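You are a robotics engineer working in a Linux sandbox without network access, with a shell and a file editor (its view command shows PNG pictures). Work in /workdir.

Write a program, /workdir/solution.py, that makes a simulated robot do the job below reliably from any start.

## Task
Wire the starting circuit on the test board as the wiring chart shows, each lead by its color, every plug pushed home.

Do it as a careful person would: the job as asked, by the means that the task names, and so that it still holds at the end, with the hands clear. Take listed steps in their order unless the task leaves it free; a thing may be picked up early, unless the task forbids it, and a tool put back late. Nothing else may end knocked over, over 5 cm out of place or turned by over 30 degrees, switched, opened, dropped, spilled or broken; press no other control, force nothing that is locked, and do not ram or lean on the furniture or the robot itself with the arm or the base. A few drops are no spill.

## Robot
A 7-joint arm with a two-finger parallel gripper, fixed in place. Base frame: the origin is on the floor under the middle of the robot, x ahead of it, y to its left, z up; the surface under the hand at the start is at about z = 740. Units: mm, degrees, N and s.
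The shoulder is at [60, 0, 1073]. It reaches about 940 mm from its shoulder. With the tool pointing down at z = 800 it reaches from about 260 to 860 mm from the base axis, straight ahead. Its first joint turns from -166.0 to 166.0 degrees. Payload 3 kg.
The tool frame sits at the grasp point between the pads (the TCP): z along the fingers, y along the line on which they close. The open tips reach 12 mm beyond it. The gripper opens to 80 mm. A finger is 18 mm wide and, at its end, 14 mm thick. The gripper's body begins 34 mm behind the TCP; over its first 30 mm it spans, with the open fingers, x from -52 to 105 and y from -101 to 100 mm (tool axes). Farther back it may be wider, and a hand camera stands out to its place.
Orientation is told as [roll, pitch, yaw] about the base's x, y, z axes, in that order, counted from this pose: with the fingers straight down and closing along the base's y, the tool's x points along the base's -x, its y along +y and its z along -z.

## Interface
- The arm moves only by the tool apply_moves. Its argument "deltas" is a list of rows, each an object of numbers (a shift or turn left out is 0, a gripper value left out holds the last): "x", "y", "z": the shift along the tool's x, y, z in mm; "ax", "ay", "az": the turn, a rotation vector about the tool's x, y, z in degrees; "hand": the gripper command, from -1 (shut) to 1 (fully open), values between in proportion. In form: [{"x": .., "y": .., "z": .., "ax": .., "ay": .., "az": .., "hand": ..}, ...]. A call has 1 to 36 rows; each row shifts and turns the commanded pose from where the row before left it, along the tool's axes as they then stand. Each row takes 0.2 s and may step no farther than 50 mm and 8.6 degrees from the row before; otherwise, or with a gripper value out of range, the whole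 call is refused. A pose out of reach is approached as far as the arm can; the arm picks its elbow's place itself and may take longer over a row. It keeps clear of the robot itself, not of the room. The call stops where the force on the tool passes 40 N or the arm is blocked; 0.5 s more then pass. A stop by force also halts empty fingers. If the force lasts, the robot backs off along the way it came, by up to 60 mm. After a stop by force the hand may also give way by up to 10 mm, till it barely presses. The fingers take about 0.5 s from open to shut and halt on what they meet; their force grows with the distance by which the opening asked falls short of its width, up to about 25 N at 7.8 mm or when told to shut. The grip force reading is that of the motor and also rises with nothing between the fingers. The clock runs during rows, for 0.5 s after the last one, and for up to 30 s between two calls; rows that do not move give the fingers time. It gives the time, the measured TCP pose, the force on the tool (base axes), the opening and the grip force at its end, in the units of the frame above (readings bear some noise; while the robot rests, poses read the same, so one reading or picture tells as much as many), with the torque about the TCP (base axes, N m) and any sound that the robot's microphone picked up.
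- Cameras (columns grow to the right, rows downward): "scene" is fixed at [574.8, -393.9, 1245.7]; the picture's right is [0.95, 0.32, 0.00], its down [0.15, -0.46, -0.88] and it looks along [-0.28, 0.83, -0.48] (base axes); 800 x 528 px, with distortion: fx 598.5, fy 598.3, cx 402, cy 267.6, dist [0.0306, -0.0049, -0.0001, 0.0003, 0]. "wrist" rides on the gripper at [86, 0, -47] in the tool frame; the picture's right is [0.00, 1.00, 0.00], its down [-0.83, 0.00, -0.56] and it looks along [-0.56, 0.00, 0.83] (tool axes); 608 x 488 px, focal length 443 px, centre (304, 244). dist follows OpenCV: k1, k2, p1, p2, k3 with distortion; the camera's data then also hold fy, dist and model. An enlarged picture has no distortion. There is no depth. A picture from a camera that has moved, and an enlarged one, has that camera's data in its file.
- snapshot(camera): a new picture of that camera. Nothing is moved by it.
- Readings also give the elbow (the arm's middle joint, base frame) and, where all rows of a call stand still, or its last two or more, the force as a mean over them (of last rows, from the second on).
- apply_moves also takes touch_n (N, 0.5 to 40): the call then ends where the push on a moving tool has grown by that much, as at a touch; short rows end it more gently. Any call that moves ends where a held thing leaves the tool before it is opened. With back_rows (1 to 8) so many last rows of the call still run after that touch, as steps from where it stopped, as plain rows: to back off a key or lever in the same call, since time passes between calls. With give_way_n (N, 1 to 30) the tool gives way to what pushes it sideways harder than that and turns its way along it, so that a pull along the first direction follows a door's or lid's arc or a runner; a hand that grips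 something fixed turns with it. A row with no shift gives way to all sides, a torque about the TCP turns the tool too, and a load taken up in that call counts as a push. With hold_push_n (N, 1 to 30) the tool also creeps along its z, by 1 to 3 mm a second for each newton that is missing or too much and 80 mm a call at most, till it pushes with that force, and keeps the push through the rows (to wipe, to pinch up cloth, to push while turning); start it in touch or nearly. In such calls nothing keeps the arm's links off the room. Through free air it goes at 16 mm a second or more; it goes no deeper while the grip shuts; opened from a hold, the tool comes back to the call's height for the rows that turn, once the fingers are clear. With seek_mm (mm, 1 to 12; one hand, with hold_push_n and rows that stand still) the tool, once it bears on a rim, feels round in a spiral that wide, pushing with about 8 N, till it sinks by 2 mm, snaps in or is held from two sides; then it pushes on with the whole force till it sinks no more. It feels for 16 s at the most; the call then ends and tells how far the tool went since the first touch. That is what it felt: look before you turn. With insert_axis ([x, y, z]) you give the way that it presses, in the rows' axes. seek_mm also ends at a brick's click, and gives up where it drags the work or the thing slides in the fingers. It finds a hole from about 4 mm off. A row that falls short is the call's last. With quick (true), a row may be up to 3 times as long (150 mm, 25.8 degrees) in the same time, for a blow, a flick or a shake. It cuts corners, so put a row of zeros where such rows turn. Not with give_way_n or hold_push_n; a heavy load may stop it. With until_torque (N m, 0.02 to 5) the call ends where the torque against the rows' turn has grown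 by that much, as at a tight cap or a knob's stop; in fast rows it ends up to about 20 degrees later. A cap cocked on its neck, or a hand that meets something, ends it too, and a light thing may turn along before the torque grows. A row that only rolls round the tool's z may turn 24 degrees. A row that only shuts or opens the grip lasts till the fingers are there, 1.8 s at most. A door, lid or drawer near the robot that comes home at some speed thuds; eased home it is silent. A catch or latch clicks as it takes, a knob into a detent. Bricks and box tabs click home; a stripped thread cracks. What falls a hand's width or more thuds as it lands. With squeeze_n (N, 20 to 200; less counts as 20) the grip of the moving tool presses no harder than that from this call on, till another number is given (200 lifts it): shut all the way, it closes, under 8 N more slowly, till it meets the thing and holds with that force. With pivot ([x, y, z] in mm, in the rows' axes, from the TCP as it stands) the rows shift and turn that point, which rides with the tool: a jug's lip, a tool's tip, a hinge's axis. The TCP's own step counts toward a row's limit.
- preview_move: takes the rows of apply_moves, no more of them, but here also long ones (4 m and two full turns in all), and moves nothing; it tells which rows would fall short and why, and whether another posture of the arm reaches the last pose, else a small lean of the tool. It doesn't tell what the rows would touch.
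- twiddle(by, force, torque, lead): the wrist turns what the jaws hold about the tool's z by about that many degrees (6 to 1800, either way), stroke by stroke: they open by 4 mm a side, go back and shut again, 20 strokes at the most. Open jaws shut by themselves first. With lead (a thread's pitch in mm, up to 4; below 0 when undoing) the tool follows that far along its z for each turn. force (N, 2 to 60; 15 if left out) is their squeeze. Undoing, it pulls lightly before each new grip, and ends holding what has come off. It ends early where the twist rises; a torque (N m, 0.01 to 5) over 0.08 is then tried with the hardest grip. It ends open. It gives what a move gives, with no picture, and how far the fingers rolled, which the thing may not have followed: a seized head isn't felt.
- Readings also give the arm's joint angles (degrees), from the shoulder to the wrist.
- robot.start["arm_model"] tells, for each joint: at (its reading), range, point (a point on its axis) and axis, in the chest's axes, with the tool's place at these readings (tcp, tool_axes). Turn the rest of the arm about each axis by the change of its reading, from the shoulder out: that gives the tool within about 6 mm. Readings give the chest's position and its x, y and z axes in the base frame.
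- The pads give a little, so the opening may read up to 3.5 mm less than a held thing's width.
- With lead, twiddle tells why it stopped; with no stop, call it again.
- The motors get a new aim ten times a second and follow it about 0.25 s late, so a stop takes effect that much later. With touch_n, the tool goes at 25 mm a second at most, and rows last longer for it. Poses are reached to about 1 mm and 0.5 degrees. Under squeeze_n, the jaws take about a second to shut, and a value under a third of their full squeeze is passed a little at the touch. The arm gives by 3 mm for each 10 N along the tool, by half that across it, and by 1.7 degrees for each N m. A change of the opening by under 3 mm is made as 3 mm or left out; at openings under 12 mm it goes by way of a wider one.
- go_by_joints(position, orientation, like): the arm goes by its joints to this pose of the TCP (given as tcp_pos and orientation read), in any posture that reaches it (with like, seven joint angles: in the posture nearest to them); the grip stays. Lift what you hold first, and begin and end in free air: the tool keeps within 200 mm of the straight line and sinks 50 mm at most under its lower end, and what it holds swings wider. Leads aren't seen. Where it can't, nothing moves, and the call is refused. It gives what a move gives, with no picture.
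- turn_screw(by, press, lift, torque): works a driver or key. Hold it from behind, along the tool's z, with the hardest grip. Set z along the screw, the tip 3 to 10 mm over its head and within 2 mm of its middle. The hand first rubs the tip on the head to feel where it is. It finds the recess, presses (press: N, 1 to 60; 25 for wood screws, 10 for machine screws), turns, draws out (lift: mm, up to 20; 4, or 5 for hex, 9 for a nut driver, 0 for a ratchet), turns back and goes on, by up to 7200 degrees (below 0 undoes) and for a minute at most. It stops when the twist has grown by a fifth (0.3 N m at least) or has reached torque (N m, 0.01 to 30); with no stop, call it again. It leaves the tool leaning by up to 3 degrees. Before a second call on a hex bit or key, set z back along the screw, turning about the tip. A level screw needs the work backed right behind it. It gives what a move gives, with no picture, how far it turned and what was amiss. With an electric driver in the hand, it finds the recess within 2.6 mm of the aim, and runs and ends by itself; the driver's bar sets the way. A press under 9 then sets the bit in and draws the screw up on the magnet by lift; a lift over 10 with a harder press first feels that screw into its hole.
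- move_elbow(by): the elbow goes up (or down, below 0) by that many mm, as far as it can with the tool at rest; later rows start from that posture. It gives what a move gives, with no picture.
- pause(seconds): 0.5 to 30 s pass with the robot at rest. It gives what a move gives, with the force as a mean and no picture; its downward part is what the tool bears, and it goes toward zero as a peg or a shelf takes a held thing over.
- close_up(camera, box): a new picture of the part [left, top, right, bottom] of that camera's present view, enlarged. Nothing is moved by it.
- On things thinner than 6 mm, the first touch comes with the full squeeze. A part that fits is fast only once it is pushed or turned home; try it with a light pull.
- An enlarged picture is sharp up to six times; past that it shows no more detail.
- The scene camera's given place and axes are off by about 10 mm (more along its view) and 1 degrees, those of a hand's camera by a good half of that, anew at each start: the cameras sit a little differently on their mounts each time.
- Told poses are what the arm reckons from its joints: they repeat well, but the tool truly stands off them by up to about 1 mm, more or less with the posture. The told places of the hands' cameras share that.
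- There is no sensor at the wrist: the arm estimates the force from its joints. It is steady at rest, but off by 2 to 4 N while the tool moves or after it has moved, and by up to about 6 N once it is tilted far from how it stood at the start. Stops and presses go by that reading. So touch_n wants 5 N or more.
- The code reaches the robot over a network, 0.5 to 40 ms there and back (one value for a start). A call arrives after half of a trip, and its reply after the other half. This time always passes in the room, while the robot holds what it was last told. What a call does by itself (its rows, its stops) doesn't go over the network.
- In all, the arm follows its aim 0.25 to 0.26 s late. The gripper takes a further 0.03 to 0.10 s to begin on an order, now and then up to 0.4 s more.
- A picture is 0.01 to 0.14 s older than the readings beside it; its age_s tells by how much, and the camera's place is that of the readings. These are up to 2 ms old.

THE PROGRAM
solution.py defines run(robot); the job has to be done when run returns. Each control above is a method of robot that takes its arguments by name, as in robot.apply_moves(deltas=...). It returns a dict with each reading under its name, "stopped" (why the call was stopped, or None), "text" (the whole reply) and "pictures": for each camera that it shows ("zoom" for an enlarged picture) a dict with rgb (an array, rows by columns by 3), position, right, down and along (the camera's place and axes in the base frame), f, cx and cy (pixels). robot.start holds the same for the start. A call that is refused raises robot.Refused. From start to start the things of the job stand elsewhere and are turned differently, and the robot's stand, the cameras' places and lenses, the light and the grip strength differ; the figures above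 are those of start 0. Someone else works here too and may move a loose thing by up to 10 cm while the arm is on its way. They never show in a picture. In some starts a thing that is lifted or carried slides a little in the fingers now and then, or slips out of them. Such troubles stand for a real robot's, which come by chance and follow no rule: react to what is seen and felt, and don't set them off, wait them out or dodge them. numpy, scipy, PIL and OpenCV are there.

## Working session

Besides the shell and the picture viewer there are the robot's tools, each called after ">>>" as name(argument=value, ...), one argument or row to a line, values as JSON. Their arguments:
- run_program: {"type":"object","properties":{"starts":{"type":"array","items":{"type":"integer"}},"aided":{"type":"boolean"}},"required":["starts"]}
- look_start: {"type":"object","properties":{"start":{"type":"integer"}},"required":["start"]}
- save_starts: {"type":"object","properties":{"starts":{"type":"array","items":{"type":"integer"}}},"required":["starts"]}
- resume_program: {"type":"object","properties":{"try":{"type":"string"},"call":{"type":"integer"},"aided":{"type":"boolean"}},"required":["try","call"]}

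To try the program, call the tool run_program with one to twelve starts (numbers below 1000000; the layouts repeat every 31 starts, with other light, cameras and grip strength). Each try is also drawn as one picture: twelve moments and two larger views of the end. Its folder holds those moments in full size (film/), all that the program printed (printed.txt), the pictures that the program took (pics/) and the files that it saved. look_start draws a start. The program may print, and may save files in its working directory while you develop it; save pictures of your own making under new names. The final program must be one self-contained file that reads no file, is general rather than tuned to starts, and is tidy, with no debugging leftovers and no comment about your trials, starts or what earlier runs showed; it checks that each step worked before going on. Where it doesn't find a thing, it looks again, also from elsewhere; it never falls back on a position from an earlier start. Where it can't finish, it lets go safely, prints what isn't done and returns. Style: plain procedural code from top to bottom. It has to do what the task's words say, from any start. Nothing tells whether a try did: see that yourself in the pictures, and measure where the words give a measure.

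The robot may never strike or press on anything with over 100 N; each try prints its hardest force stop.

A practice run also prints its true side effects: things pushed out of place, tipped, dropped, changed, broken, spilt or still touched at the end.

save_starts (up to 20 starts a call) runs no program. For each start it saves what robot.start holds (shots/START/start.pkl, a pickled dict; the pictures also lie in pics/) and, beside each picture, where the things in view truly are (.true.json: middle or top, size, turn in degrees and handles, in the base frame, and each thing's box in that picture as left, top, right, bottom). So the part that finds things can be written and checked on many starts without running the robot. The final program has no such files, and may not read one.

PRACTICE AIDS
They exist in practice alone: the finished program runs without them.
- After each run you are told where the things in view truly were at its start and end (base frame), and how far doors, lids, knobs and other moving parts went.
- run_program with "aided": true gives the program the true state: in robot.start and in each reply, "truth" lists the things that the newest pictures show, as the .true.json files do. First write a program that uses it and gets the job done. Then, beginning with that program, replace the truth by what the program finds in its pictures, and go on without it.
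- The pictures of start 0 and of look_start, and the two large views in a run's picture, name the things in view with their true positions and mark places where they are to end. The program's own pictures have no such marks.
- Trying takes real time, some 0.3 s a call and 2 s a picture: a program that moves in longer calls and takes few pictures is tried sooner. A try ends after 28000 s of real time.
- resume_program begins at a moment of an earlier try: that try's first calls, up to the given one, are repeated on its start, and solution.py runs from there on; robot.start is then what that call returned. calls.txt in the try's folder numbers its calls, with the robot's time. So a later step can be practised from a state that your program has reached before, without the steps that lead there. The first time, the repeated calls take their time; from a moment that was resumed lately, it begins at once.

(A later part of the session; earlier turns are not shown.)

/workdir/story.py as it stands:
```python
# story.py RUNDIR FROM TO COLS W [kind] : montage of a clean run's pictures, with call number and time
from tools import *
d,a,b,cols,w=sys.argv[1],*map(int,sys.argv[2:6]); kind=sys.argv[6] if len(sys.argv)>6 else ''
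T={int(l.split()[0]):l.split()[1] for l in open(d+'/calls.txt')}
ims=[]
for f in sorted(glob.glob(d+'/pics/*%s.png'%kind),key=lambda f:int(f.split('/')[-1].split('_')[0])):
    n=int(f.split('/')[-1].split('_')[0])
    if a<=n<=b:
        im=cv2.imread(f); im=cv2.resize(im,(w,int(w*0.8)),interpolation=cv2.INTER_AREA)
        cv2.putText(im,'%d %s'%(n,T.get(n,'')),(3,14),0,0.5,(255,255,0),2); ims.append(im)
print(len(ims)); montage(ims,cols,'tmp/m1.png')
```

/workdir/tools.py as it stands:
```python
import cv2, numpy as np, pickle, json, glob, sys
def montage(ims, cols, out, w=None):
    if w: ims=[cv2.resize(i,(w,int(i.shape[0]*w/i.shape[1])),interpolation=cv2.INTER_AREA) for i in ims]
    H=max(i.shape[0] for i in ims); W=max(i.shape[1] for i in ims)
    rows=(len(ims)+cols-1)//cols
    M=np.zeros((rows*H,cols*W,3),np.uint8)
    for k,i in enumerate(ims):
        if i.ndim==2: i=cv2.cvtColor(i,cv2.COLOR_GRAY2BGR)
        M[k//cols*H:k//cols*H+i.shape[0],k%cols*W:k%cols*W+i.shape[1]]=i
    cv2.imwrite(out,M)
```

View /workdir/tmp/m1.png

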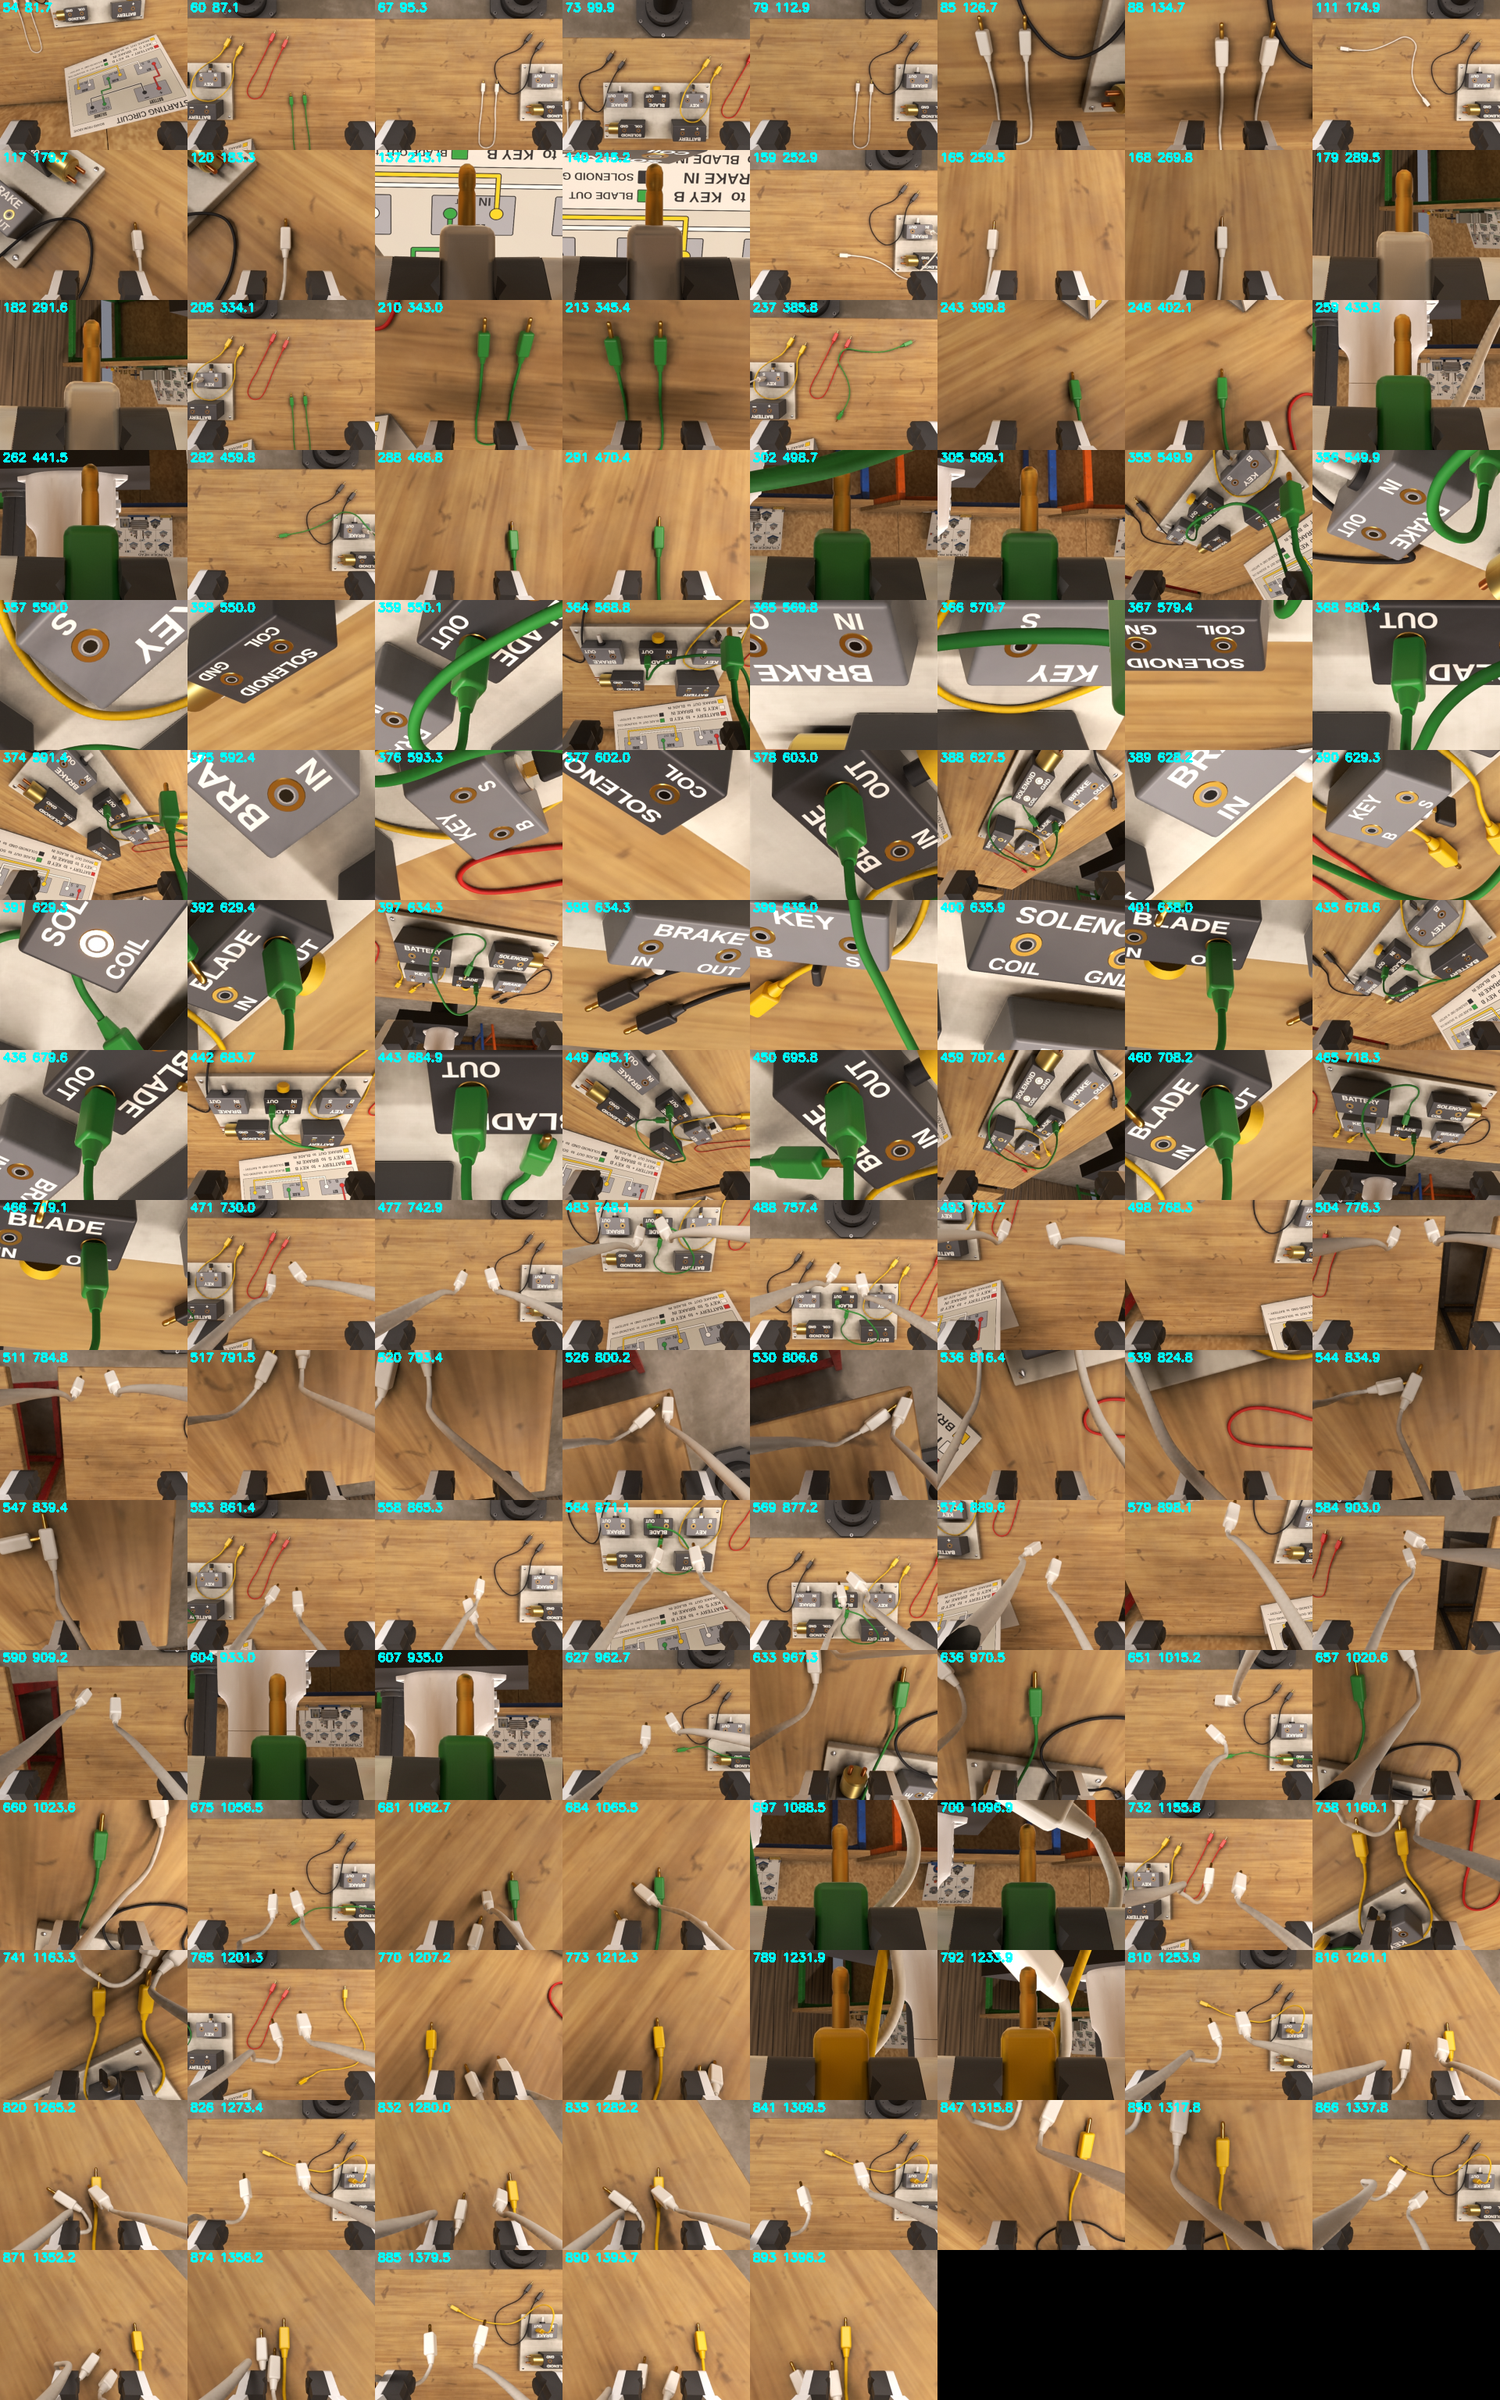

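```bash
cd /workdir && sed -n 255,314p runs/043_start75/calls.txt | tr '\n' ';'; cat > tmp/peek.py <<'E'
import cv2, numpy as np
def run(robot):
    print(robot.start.get("text","")[:900])
    im = robot.close_up(camera="scene", box=[250,60,700,460])["pictures"]["zoom"]["rgb"][..., ::-1]
    cv2.imwrite("peek.png", im)
    cv2.imwrite("wrist.png", robot.snapshot(camera="wrist")["pictures"]["wrist"]["rgb"][..., ::-1])
E
cp tmp/peek.py solution.py
```

```text
255 412.6 s apply_moves;256 413.8 s apply_moves;257 414.9 s apply_moves;258 415.9 s apply_moves;259 435.8 s apply_moves;260 438.6 s apply_moves;261 439.4 s move_elbow;262 441.5 s apply_moves;263 442.6 s pause;264 442.6 s close_up;265 444.0 s apply_moves;266 445.1 s pause;267 445.1 s close_up;268 446.4 s apply_moves;269 447.7 s apply_moves;270 448.6 s apply_moves;271 449.6 s apply_moves;272 450.3 s apply_moves;273 451.2 s apply_moves;274 451.9 s apply_moves;275 452.6 s apply_moves;276 454.2 s apply_moves;277 455.1 s apply_moves;278 455.9 s apply_moves;279 456.6 s apply_moves;280 457.3 s apply_moves;281 458.7 s apply_moves;282 459.8 s apply_moves;283 460.9 s apply_moves;284 461.9 s apply_moves;285 462.8 s apply_moves;286 463.9 s apply_moves;287 465.3 s apply_moves;288 466.8 s apply_moves;289 468.0 s apply_moves;290 469.1 s apply_moves;291 470.4 s apply_moves;292 473.0 s apply_moves;293 473.9 s apply_moves;294 475.6 s apply_moves;295 476.8 s apply_moves;296 477.9 s apply_moves;297 481.2 s apply_moves;298 484.6 s apply_moves;299 486.1 s apply_moves;300 491.8 s apply_moves;301 492.8 s apply_moves;302 498.7 s apply_moves;303 500.1 s apply_moves;304 507.2 s apply_moves;305 509.1 s apply_moves;306 509.9 s apply_moves;307 511.5 s move_elbow;308 513.6 s apply_moves;309 519.7 s go_by_joints;310 521.0 s apply_moves;311 522.3 s apply_moves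;312 523.0 s apply_moves;313 524.0 s pause;314 524.1 s snapshot;
```

>>> resume_program(
  try="043_start75",
  call=266,
)

```text
start 75: the program ran to its end; ended at 446 s after 2 calls; force stops 0; side effects: sc white lead is still touched; picture: runs/045_start75/film.png
truly, at the start (base frame, mm): red jumper lead middle [554.0, 207.0, 743.0]; red bullet plug middle [450.0, 280.0, 746.0], turned -115.0 degrees; red bullet plug middle [431.0, 241.0, 746.0], turned -115.0 degrees; white jumper lead middle [713.0, -332.0, 743.0]; white bullet plug middle [588.0, -305.0, 746.0], turned -92.0 degrees; white bullet plug middle [586.0, -349.0, 746.0], turned -92.0 degrees; yellow jumper lead middle [561.0, 65.0, 769.0]; yellow bullet plug middle [471.0, 138.0, 746.0], turned -121.0 degrees; yellow bullet plug middle [448.0, 101.0, 746.0], turned -121.0 degrees; green jumper lead middle [754.0, 333.0, 743.0]; green bullet plug middle [627.0, 342.0, 746.0], turned -84.0 degrees; green bullet plug middle [632.0, 299.0, 746.0], turned -84.0 degrees; black jumper lead middle [539.0, -253.0, 749.0]; black bullet plug middle [456.0, -169.0, 746.0], turned -125.0 degrees; black bullet plug middle [431.0, -205.0, 746.0], turned -125.0 degrees
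truly, at the end (base frame, mm): red jumper lead middle [552.0, 204.0, 743.0]; red bullet plug middle [450.0, 281.0, 746.0], turned -122.0 degrees; red bullet plug middle [431.0, 241.0, 746.0], turned -115.0 degrees; white jumper lead middle [635.0, -63.0, 840.0]; white bullet plug middle [566.0, -151.0, 791.0], turned -70.0 degrees; yellow jumper lead middle [561.0, 60.0, 755.0]; yellow bullet plug middle [470.0, 138.0, 746.0], turned -120.0 degrees; yellow bullet plug middle [447.0, 101.0, 746.0], turned -125.0 degrees; green jumper lead middle [574.0, -169.0, 808.0]; green bullet plug middle [656.0, -114.0, 797.0], turned 80.0 degrees; green bullet plug middle [601.0, -322.0, 747.0], turned 174.0 degrees; black jumper lead middle [539.0, -253.0, 749.0]; black bullet plug middle [456.0, -169.0, 746.0], turned -125.0 degrees; black bullet plug middle [431.0, -205.0, 746.0], turned -125.0 degrees; wiring chart middle [921.0, -5.0, 873.0], turned -73.0 degrees
t: 445.9
tcp_pos: [574.9, -79.1, 842.3]
orientation: [0.3, -41.0, -170.4]
force: [1.3, -1.2, 1.5]
mean force: [1.49, -1.28, 1.7]
moment: [0.09, -0.01, -0.09]
grip_width: 0.0
grip_force: 22.1
joint angles: [-24.5, 40.0, 22.7, 97.9, -21.8, 87.1, -181.5]
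elbow: [311.1, -79.1, 1265.9]
chest position: [-0.0, -0.0, 1073.1]
chest axes: [[1.0, 0.0, 0.0], [0.0, 1.0, 0.0], [0.0, 0.0, 1.0]]
```

```bash
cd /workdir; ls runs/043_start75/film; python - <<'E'
from tools import *
fs=sorted(glob.glob('runs/043_start75/film/*'))
print(fs)
for f in fs: print(cv2.imread(f).shape if f.endswith(('png','jpg')) else f)
E
```

```text
00_0s.png
01_48s.png
02_135s.png
03_239s.png
04_485s.png
05_745s.png
06_1021s.png
07_1262s.png
08_1722s.png
09_2124s.png
10_2748s.png
11_2916s.png
['runs/043_start75/film/00_0s.png', 'runs/043_start75/film/01_48s.png', 'runs/043_start75/film/02_135s.png', 'runs/043_start75/film/03_239s.png', 'runs/043_start75/film/04_485s.png', 'runs/043_start75/film/05_745s.png', 'runs/043_start75/film/06_1021s.png', 'runs/043_start75/film/07_1262s.png', 'runs/043_start75/film/08_1722s.png', 'runs/043_start75/film/09_2124s.png', 'runs/043_start75/film/10_2748s.png', 'runs/043_start75/film/11_2916s.png']
(400, 640, 3)
(400, 640, 3)
(400, 640, 3)
(400, 640, 3)
(400, 640, 3)
(400, 640, 3)
(400, 640, 3)
(400, 640, 3)
(400, 640, 3)
(400, 640, 3)
(400, 640, 3)
(400, 640, 3)
```

```bash
cd /workdir && python - <<'E'
from tools import *
d='runs/043_start75/'
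a=cv2.imread(d+'film/04_485s.png')[60:360,200:520]
b=cv2.imread(d+'film/06_1021s.png')[60:360,200:520]
c=cv2.imread(d+'film/07_1262s.png')[100:400,80:400]
ims=[cv2.resize(i,None,fx=2,fy=2,interpolation=cv2.INTER_CUBIC) for i in (a,b,c)]
ims+=[cv2.imread(d+'pics/%s.png'%n) for n in ('302_zoom','355_wrist','364_wrist')]
montage(ims,3,'tmp/m1.png')
E
grep -n "== wire\|hooked\|snag" runs/044_start75/log.txt | head -20; sed -n '/def let_go/,/^def lay_aside/p' src/70_act.py
```

```text
81:== wire white ['BRAKE IN', 'KEY S'] [0, 0] t 89.7
111:== wire white ['BRAKE IN', 'KEY S'] [0, 0] t 133.5
168:== wire white ['KEY S'] [0] t 206.7
212:hooked 80 0
213:   scene 3 hooked
228:== wire green ['BLADE OUT', 'SOLENOID COIL'] [0, 0] t 284.5
264:== wire green ['BLADE OUT', 'SOLENOID COIL'] [0, 0] t 333.1
321:== wire green ['BLADE OUT'] [0] t 403.0
391:== wire green ['BLADE OUT'] [0] t 494.9
459:== wire yellow ['BLADE IN', 'BRAKE OUT'] [0, 0] t 583.7
493:== wire yellow ['BLADE IN', 'BRAKE OUT'] [0, 0] t 633.2
546:== wire yellow ['BLADE IN'] [0] t 706.6
595:== wire red ['KEY B', 'BATTERY +'] [0, 0] t 779.8
645:== wire red ['BATTERY +'] [0] t 851.5
700:== wire black ['SOLENOID GND', 'BATTERY -'] [0, 0] t 932.6
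733:== wire black ['SOLENOID GND', 'BATTERY -'] [0, 0] t 980.9
795:== wire black ['BATTERY -'] [0] t 1056.8
def let_go(job):
    """Opens and draws the hand back, out from under the cable, before it rises.

    If a cable holds the hand back, the hand leans over forward so that the cable slides off it.
    """
    set_grip(job, 23)
    (position, heading, tilt), back = tool_state(job), -tool_pose(job)[1][:, 2]
    chart = [chart_solid(job["chart"])]
    length = next((length for length in (125, 105, 85)
                   if min(room_at(job, chart, position + length * back, heading, tilt, 23)) > 8), 60)
    swing, clear = swing_of(position, heading, tilt), (position + length * back, heading, tilt)
    for away, aside in ((80, 0), (60, 50), (60, -50), (20, 0)):
        height = max(clear[0][2], job["board"][2] + CRUISE + 30)
        top = headed_like(clear, np.append(clear[0][:2], height), max(clear[2], -20))
        if move(job, clear, top, step=12, touch_n=9) or not job["reading"]["stopped"]:
            break
        dbg("hooked", away, aside); dbg_scene(job, "hooked")  # DBG
        clear = swung(position + spin(heading) @ [away, aside, 60], swing, 45)
        move(job, (position + 50 * back, heading, tilt), clear, step=12)
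        dbg_scene(job, "tipped")  # DBG
    if tool_pose(job)[0][2] < top[0][2] - 10:
        rise(job, top)


def lay_aside(job, colour, grip, near):
```

View /workdir/tmp/m1.png

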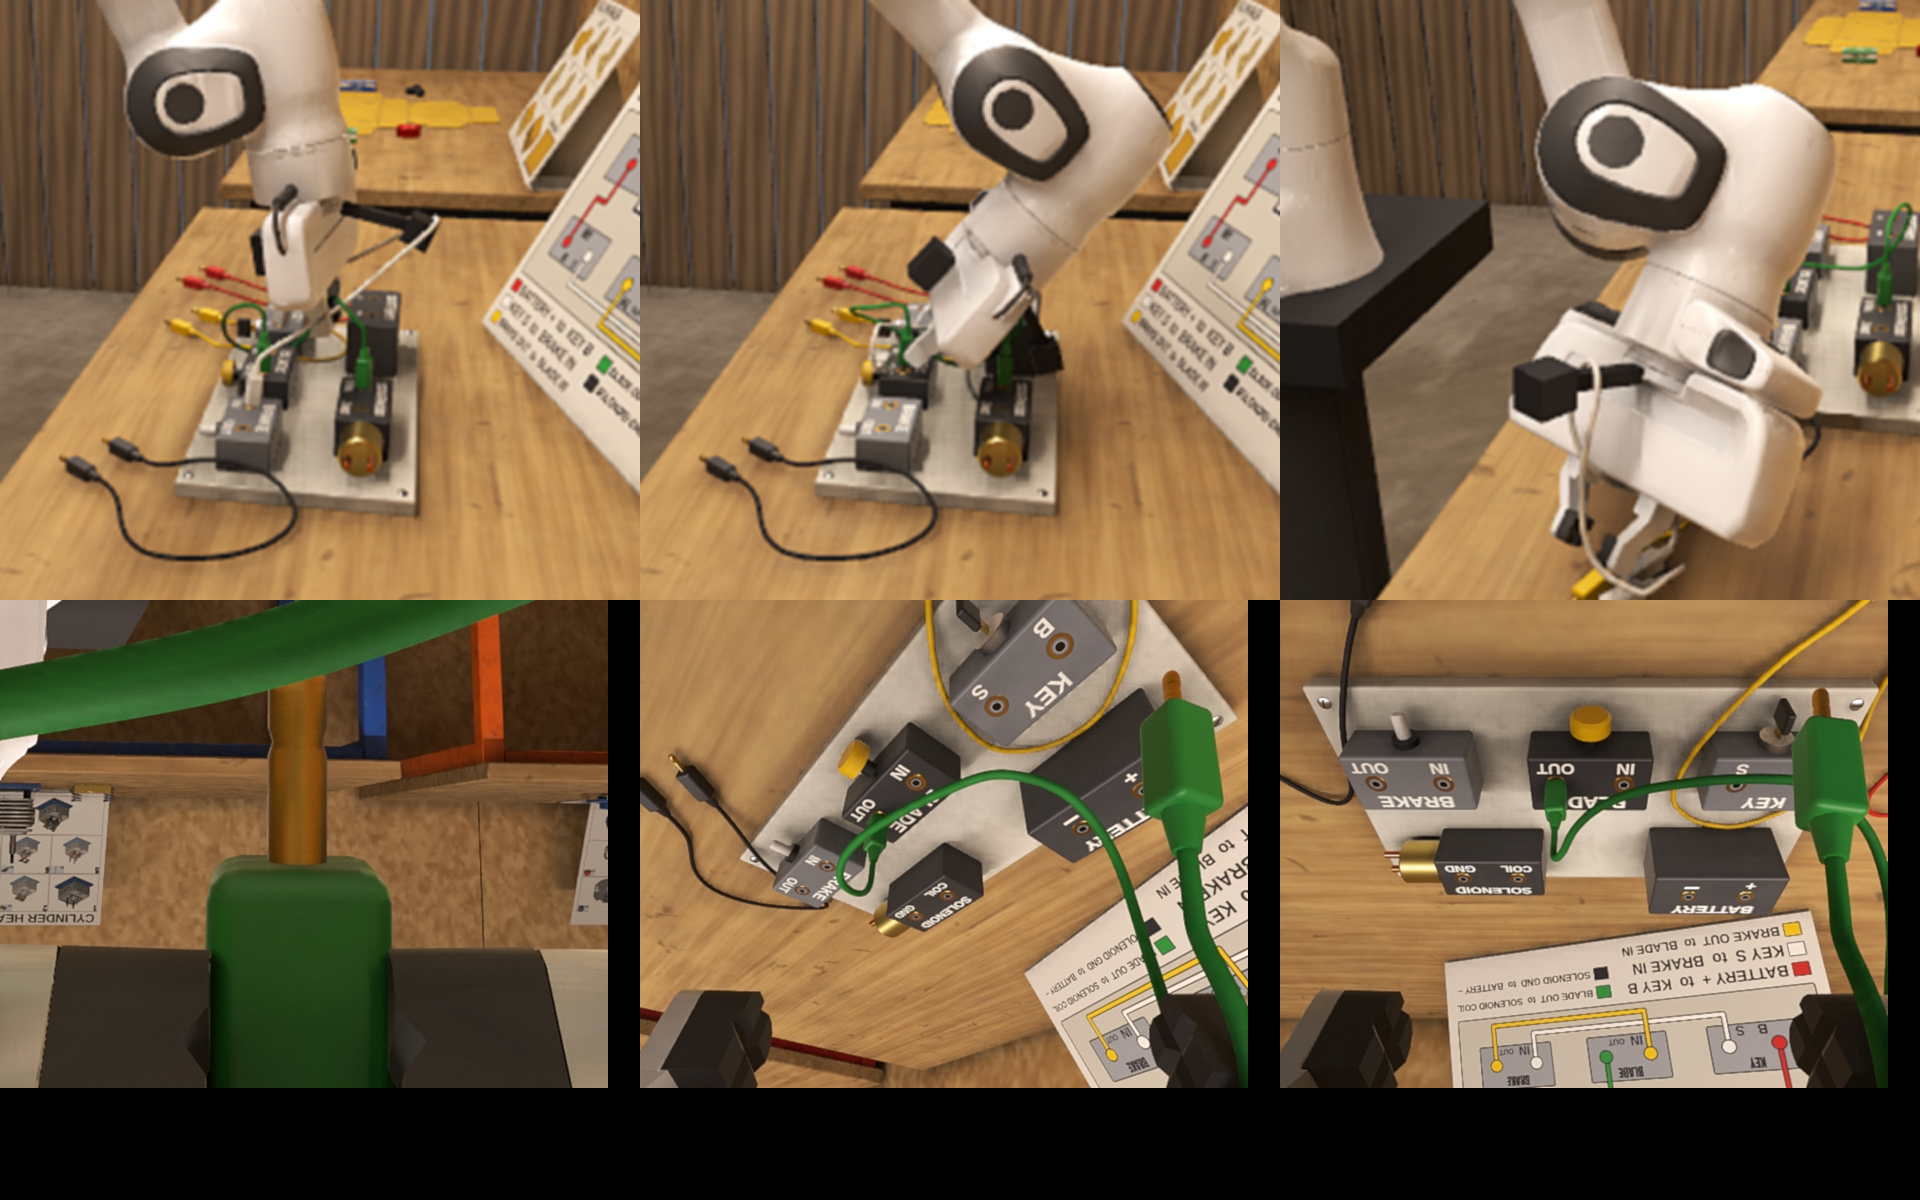

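```bash
cd /workdir && python - <<'E'
from tools import *
d='runs/043_start72/pics/'
fs=sorted(glob.glob(d+'*.png'),key=lambda f:int(f.split('/')[-1].split('_')[0]))
groups=[];
for f in fs:
    if 'wrist' in f: groups.append([f])
    elif 'zoom' in f and groups: groups[-1].append(f)
big=[g for g in groups if len(g)>8]
print(len(big),[len(g) for g in big])
ims=[]
for g in big[:5]+big[-5:]:
    pass
# show all zooms of the first group to find the index of BLADE OUT
ims=[cv2.imread(f) for f in big[1][1:]]
for k,i in enumerate(ims): cv2.putText(i,str(k),(5,40),0,1.5,(255,255,0),3)
montage(ims,5,'tmp/m1.png',300)
E
```

```text
25 [11, 11, 11, 11, 11, 11, 11, 11, 11, 11, 11, 11, 11, 11, 11, 11, 11, 11, 11, 11, 11, 11, 11, 11, 11]
```

View /workdir/tmp/m1.png

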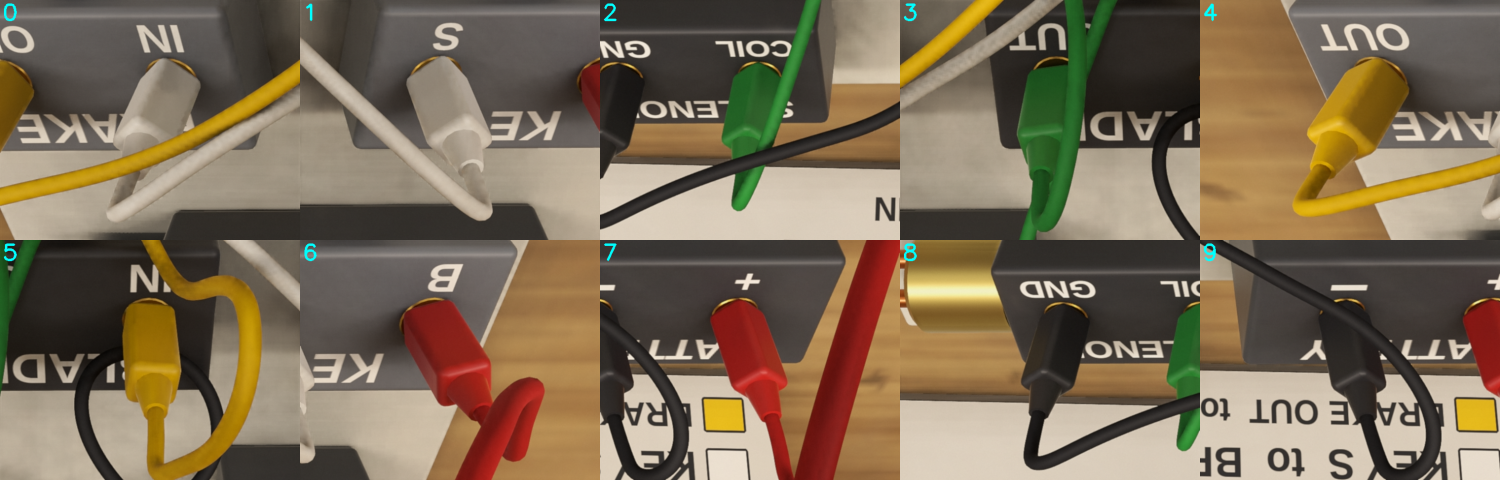

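```bash
cd /workdir && python - <<'E'
from tools import *
d='runs/043_start72/pics/'
fs=sorted(glob.glob(d+'*.png'),key=lambda f:int(f.split('/')[-1].split('_')[0]))
groups=[];
for f in fs:
    if 'wrist' in f: groups.append([f])
    elif 'zoom' in f and groups: groups[-1].append(f)
big=[g for g in groups if len(g)>8]
ims=[cv2.imread(g[4]) for g in big[:10]+big[-5:]]+[cv2.imread(g[0]) for g in big[:5]]
montage(ims,5,'tmp/m1.png',380)
E
```

```text
(no output)
```

View /workdir/tmp/m1.png

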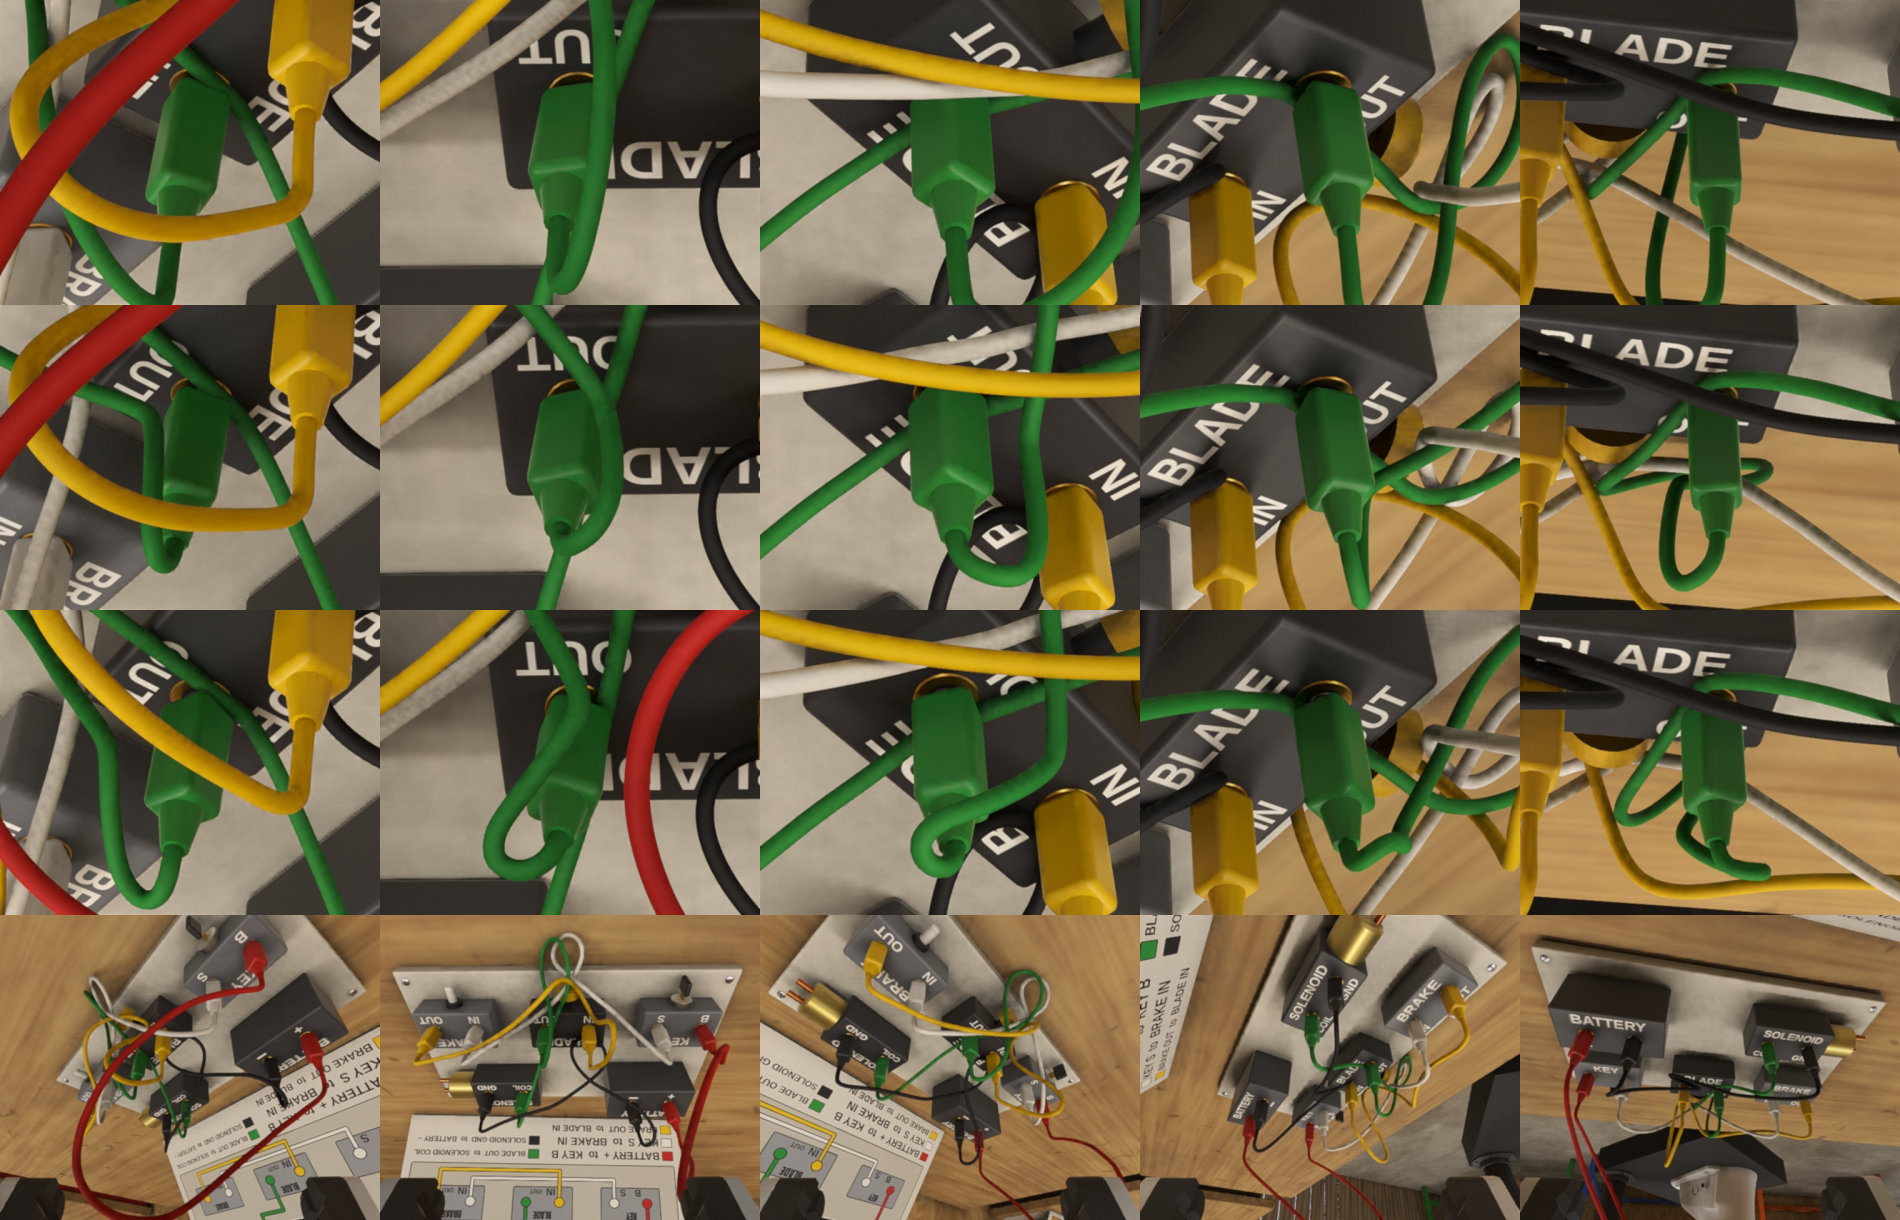

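```bash
cd /workdir
for r in 027 031 038 042 044; do python res.py $r 2>/dev/null | cut -c1-170; done; grep -c hooked runs/0[2-4]*/log.txt | grep -v ":0"
```

```text
  6  W! W! G! Gs G! YA Y! Y.! R! R! B[F]A[thud] BcccA B! Bj Bs B! C OK
 15  W! W! GA G! Gs G! YA Y! Y..! R? R[F]m RcA R! R..! B! B! C(BATTERY - 1.3) C(BLADE IN 0.9)(KEY B 1.5) C(KEY S 1.0) C  done. Empty sockets: none - plugs that may not be
 18  W! W W W W W WNU[pop]! W W W W W G! Gs[F] G! YA Y! Y! R! R! B! B! W![F][hook] C(BRAKE IN 1.4)(BLADE OUT 0.7)(BATTERY + 0.9) C(BRAKE OUT 1.3) C OK
 19  W! W[F] W[F][stopped in row 3: the arm was blocked (f] Ws W![F][hook] GA G..jA G! G! YA Y! Y! R! R! BA B! B....! C[F](KEY S 0.8)(BRAKE OUT 1.1)(BLADE IN 1.4)[F][F][p
 20  WA W! Ws W! GA G! G....j G.! Y! Y![F][hook] R! R..! BA BA B.jA B.![F][hook] Bs B..! C(COIL 0.6)(BLADE OUT 0.7)(BRAKE OUT 0.9)(BLADE IN 1.2) C OK
 21  W! W[F] W![F][hook] G! G! YA Y? Y! Y.! R! R..! BA BjA BjA[F] B! Bs B! C(KEY S 1.0)(COIL 1.1)(BLADE OUT 1.0) C OK
 22  WA W!+1 W!+1 G!+1 G!+0 YA Y!+0 Ys Y!+0 R!+1 R..!+0 B!+1 B!+1 C OK
 23  WA W!+1 W!+1[F][hook] G.!+2 Gs G!+1 YA Y? Y!+0 Ys? Ys[F] Y!+1 R!+0 R!+0 BA Bjr+noA B!+1 Bs B!+0 C OK
 26  W!+0 W!+1 G!+0 Gjr+no G!+1[F][hook][F][F][hook][F][F][hook][F][hook] YA Y!+1 Y!+0 R!+0 R!+0 BA B!+1 Bs B!+1 C(BRAKE IN 2.0)(KEY S 2.4)(BRAKE OUT 1.4) C(BRAKE OUT 0.3
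 27  W!+1 W!+2 G...!+0 G!+1 Y!+1 Ys Y!+0 RA R!+1 R!+0 BcA B!+1 Bs Bs Bjr+5 C OK
 28  WA W!+0 W!+1 GA G!+1 G!+0[F][hook][F][F][hook][F][hook][F][hook][pop] C(BRAKE IN None)(KEY S None)(COIL None) C W0cccc G0NU[pop]! Gs G[F]m G[snag]..! YA Y! Y! R! R.!
 29  WA W!+0 W!+1 GA G.jr+noA Gjr+5 G!+0 YA Y!+1 Y.!+1 R!+0 R!+0 BA B!+2 B....jr+no B!+0 C OK
 30  W!+1 W!+1 G!+0 G!+1 Y!+0 Y!+0 R!+1 R!+0 BA B!+0 B!+0 C OK
 50  W!+0 W..jr+5 GA G.!+1 G....!+0 YA Y!+0 Y!+0 R!+1 R!+1 BA B!+1 Bjr+no B!+1 C OK
 32  W!+1 W!+0 GA G!+0 Gs Gs Gs GNU[pop]!+0 G........ Gs? Gs[F] G!+0 YA Y!+0 Y!+0 R!+1 R!+0 Bjr+noA B..jr+noA B..jr+0 B.!+0 C OK
 54  WA W!+1 W!+0[F][hook][F][hook] G!+1 Gs G..!+0 YA Y!+1 Y!+0 R!+2 R!+1 BA Bjr+noA BA B!+0 Bs Bm B!+0 C OK
 55  W!+1 W!+1 G!+0 Gs[F] G!+0 YA Y!+0 Y.!+1 R!+0 R!+0 BA B.!+1 B..jr+2 C OK
 56  Nothing is wired: the board or the chart was not found.
 57  W!+1 W!+0[F][hook][F][hook] G.jr+0 G..!+0 YA Y.!+1 Y!+1 R!+0 R!+0 BA B!+1 B!+1 C OK
 59  WA W!+1 W!+0 GA Gjr+1 G.jr+0 YA Y!+1 Ys[F] Y!+0 R!+1 R.jr+0 BA Bjr+0 B........ Bjr+0 C OK
 62  W!+1 W!+1 G..!+0 G!+0 Y!+1 Ys Y!+0 R!+1 Rjr+0 BA Bjr+0 Bjr+0 C(BRAKE OUT 2.4) C OK
 63  Wjr+noA Wjr+noA Wjr+1 W!+1 GA G!+1 G!+0 YA Y.jr+0 Y!+0 R!+0 R!+0 B.!+0 B.!+0 C(KEY S 2.7) C OK
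 64  W!+0 W..jr+0 G!+0 Gs G!+1 Y!+0 Yjr+0 R.jr+0 Rjr+0 B!+1 Bjr+0 C OK
 65  W!+1 W!+0 GA G.!+0 G!+0 YA Y!+1 Y!+1 R!+0 R.!+1 BA B..!+0 B!+2 C OK
 66  WA W!+1 W!+1 G!+1 G..!+1 Y!+1 Ys Y!+1 R!+2 R[F]m R.!+0 BA Bjr+0 B B!+1 C(BLADE OUT 1.0) C OK
 67  W!+0 W!+2 G!+1 G!+0 YA Y!+1 Yjr+0 R..!+0 Rjr+0 BA B!+1 B..!+0 C OK
 68  W!+1 Ws W!+2 G!+0 Gs G!+0 YA[thud] Y!+0 Y!+1 R!+1 R!+2 BA B.....!+0 B.!+0 C OK
 69  W!+0 W!+0 G!+1 Gs Gs Gs G!+1 YA Y!+1 Ys Ys Y!+0 R!+1 R!+0 BcA B!+0 B!+0 C OK
 70  W!+0 W!+1 G!+1 G!+1 YA Y!+1 Y..!+1 RA R!+0 R!+0 BA B!+0 B!+1 C(BRAKE OUT 1.8) C(BRAKE OUT 6.8) C OK
 71  W!+1 W..!+0[F][hook] GA G!+1 G.jr+0 YA Y.!+1 Y!+0 R!+0 R!+0 BA B!+1 B........ Bjr+0 C OK
 72  W!+1 W!+0 G!+1 Gs Gjr+no G!+1 YA Y.!+1 Ys Y!+1 R!+0 R!+0 BA B!+0 B!+1 C OK
 75  WA W!+0 W!+0[F][hook] GA G!+1 Gjr+no Gjr+1 YA Y!+0 Y!+1 R!+1 R!+0 BA B!+0 B!+1 C OK
runs/026_start8/log.txt:4
runs/027_start18/log.txt:2
runs/027_start19/log.txt:2
runs/027_start20/log.txt:4
runs/027_start21/log.txt:2
runs/031_start23/log.txt:2
runs/031_start26/log.txt:8
runs/031_start28/log.txt:8
runs/038_start54/log.txt:4
runs/038_start57/log.txt:4
runs/040_start23/log.txt:2
runs/042_start71/log.txt:2
runs/044_start75/log.txt:2
```

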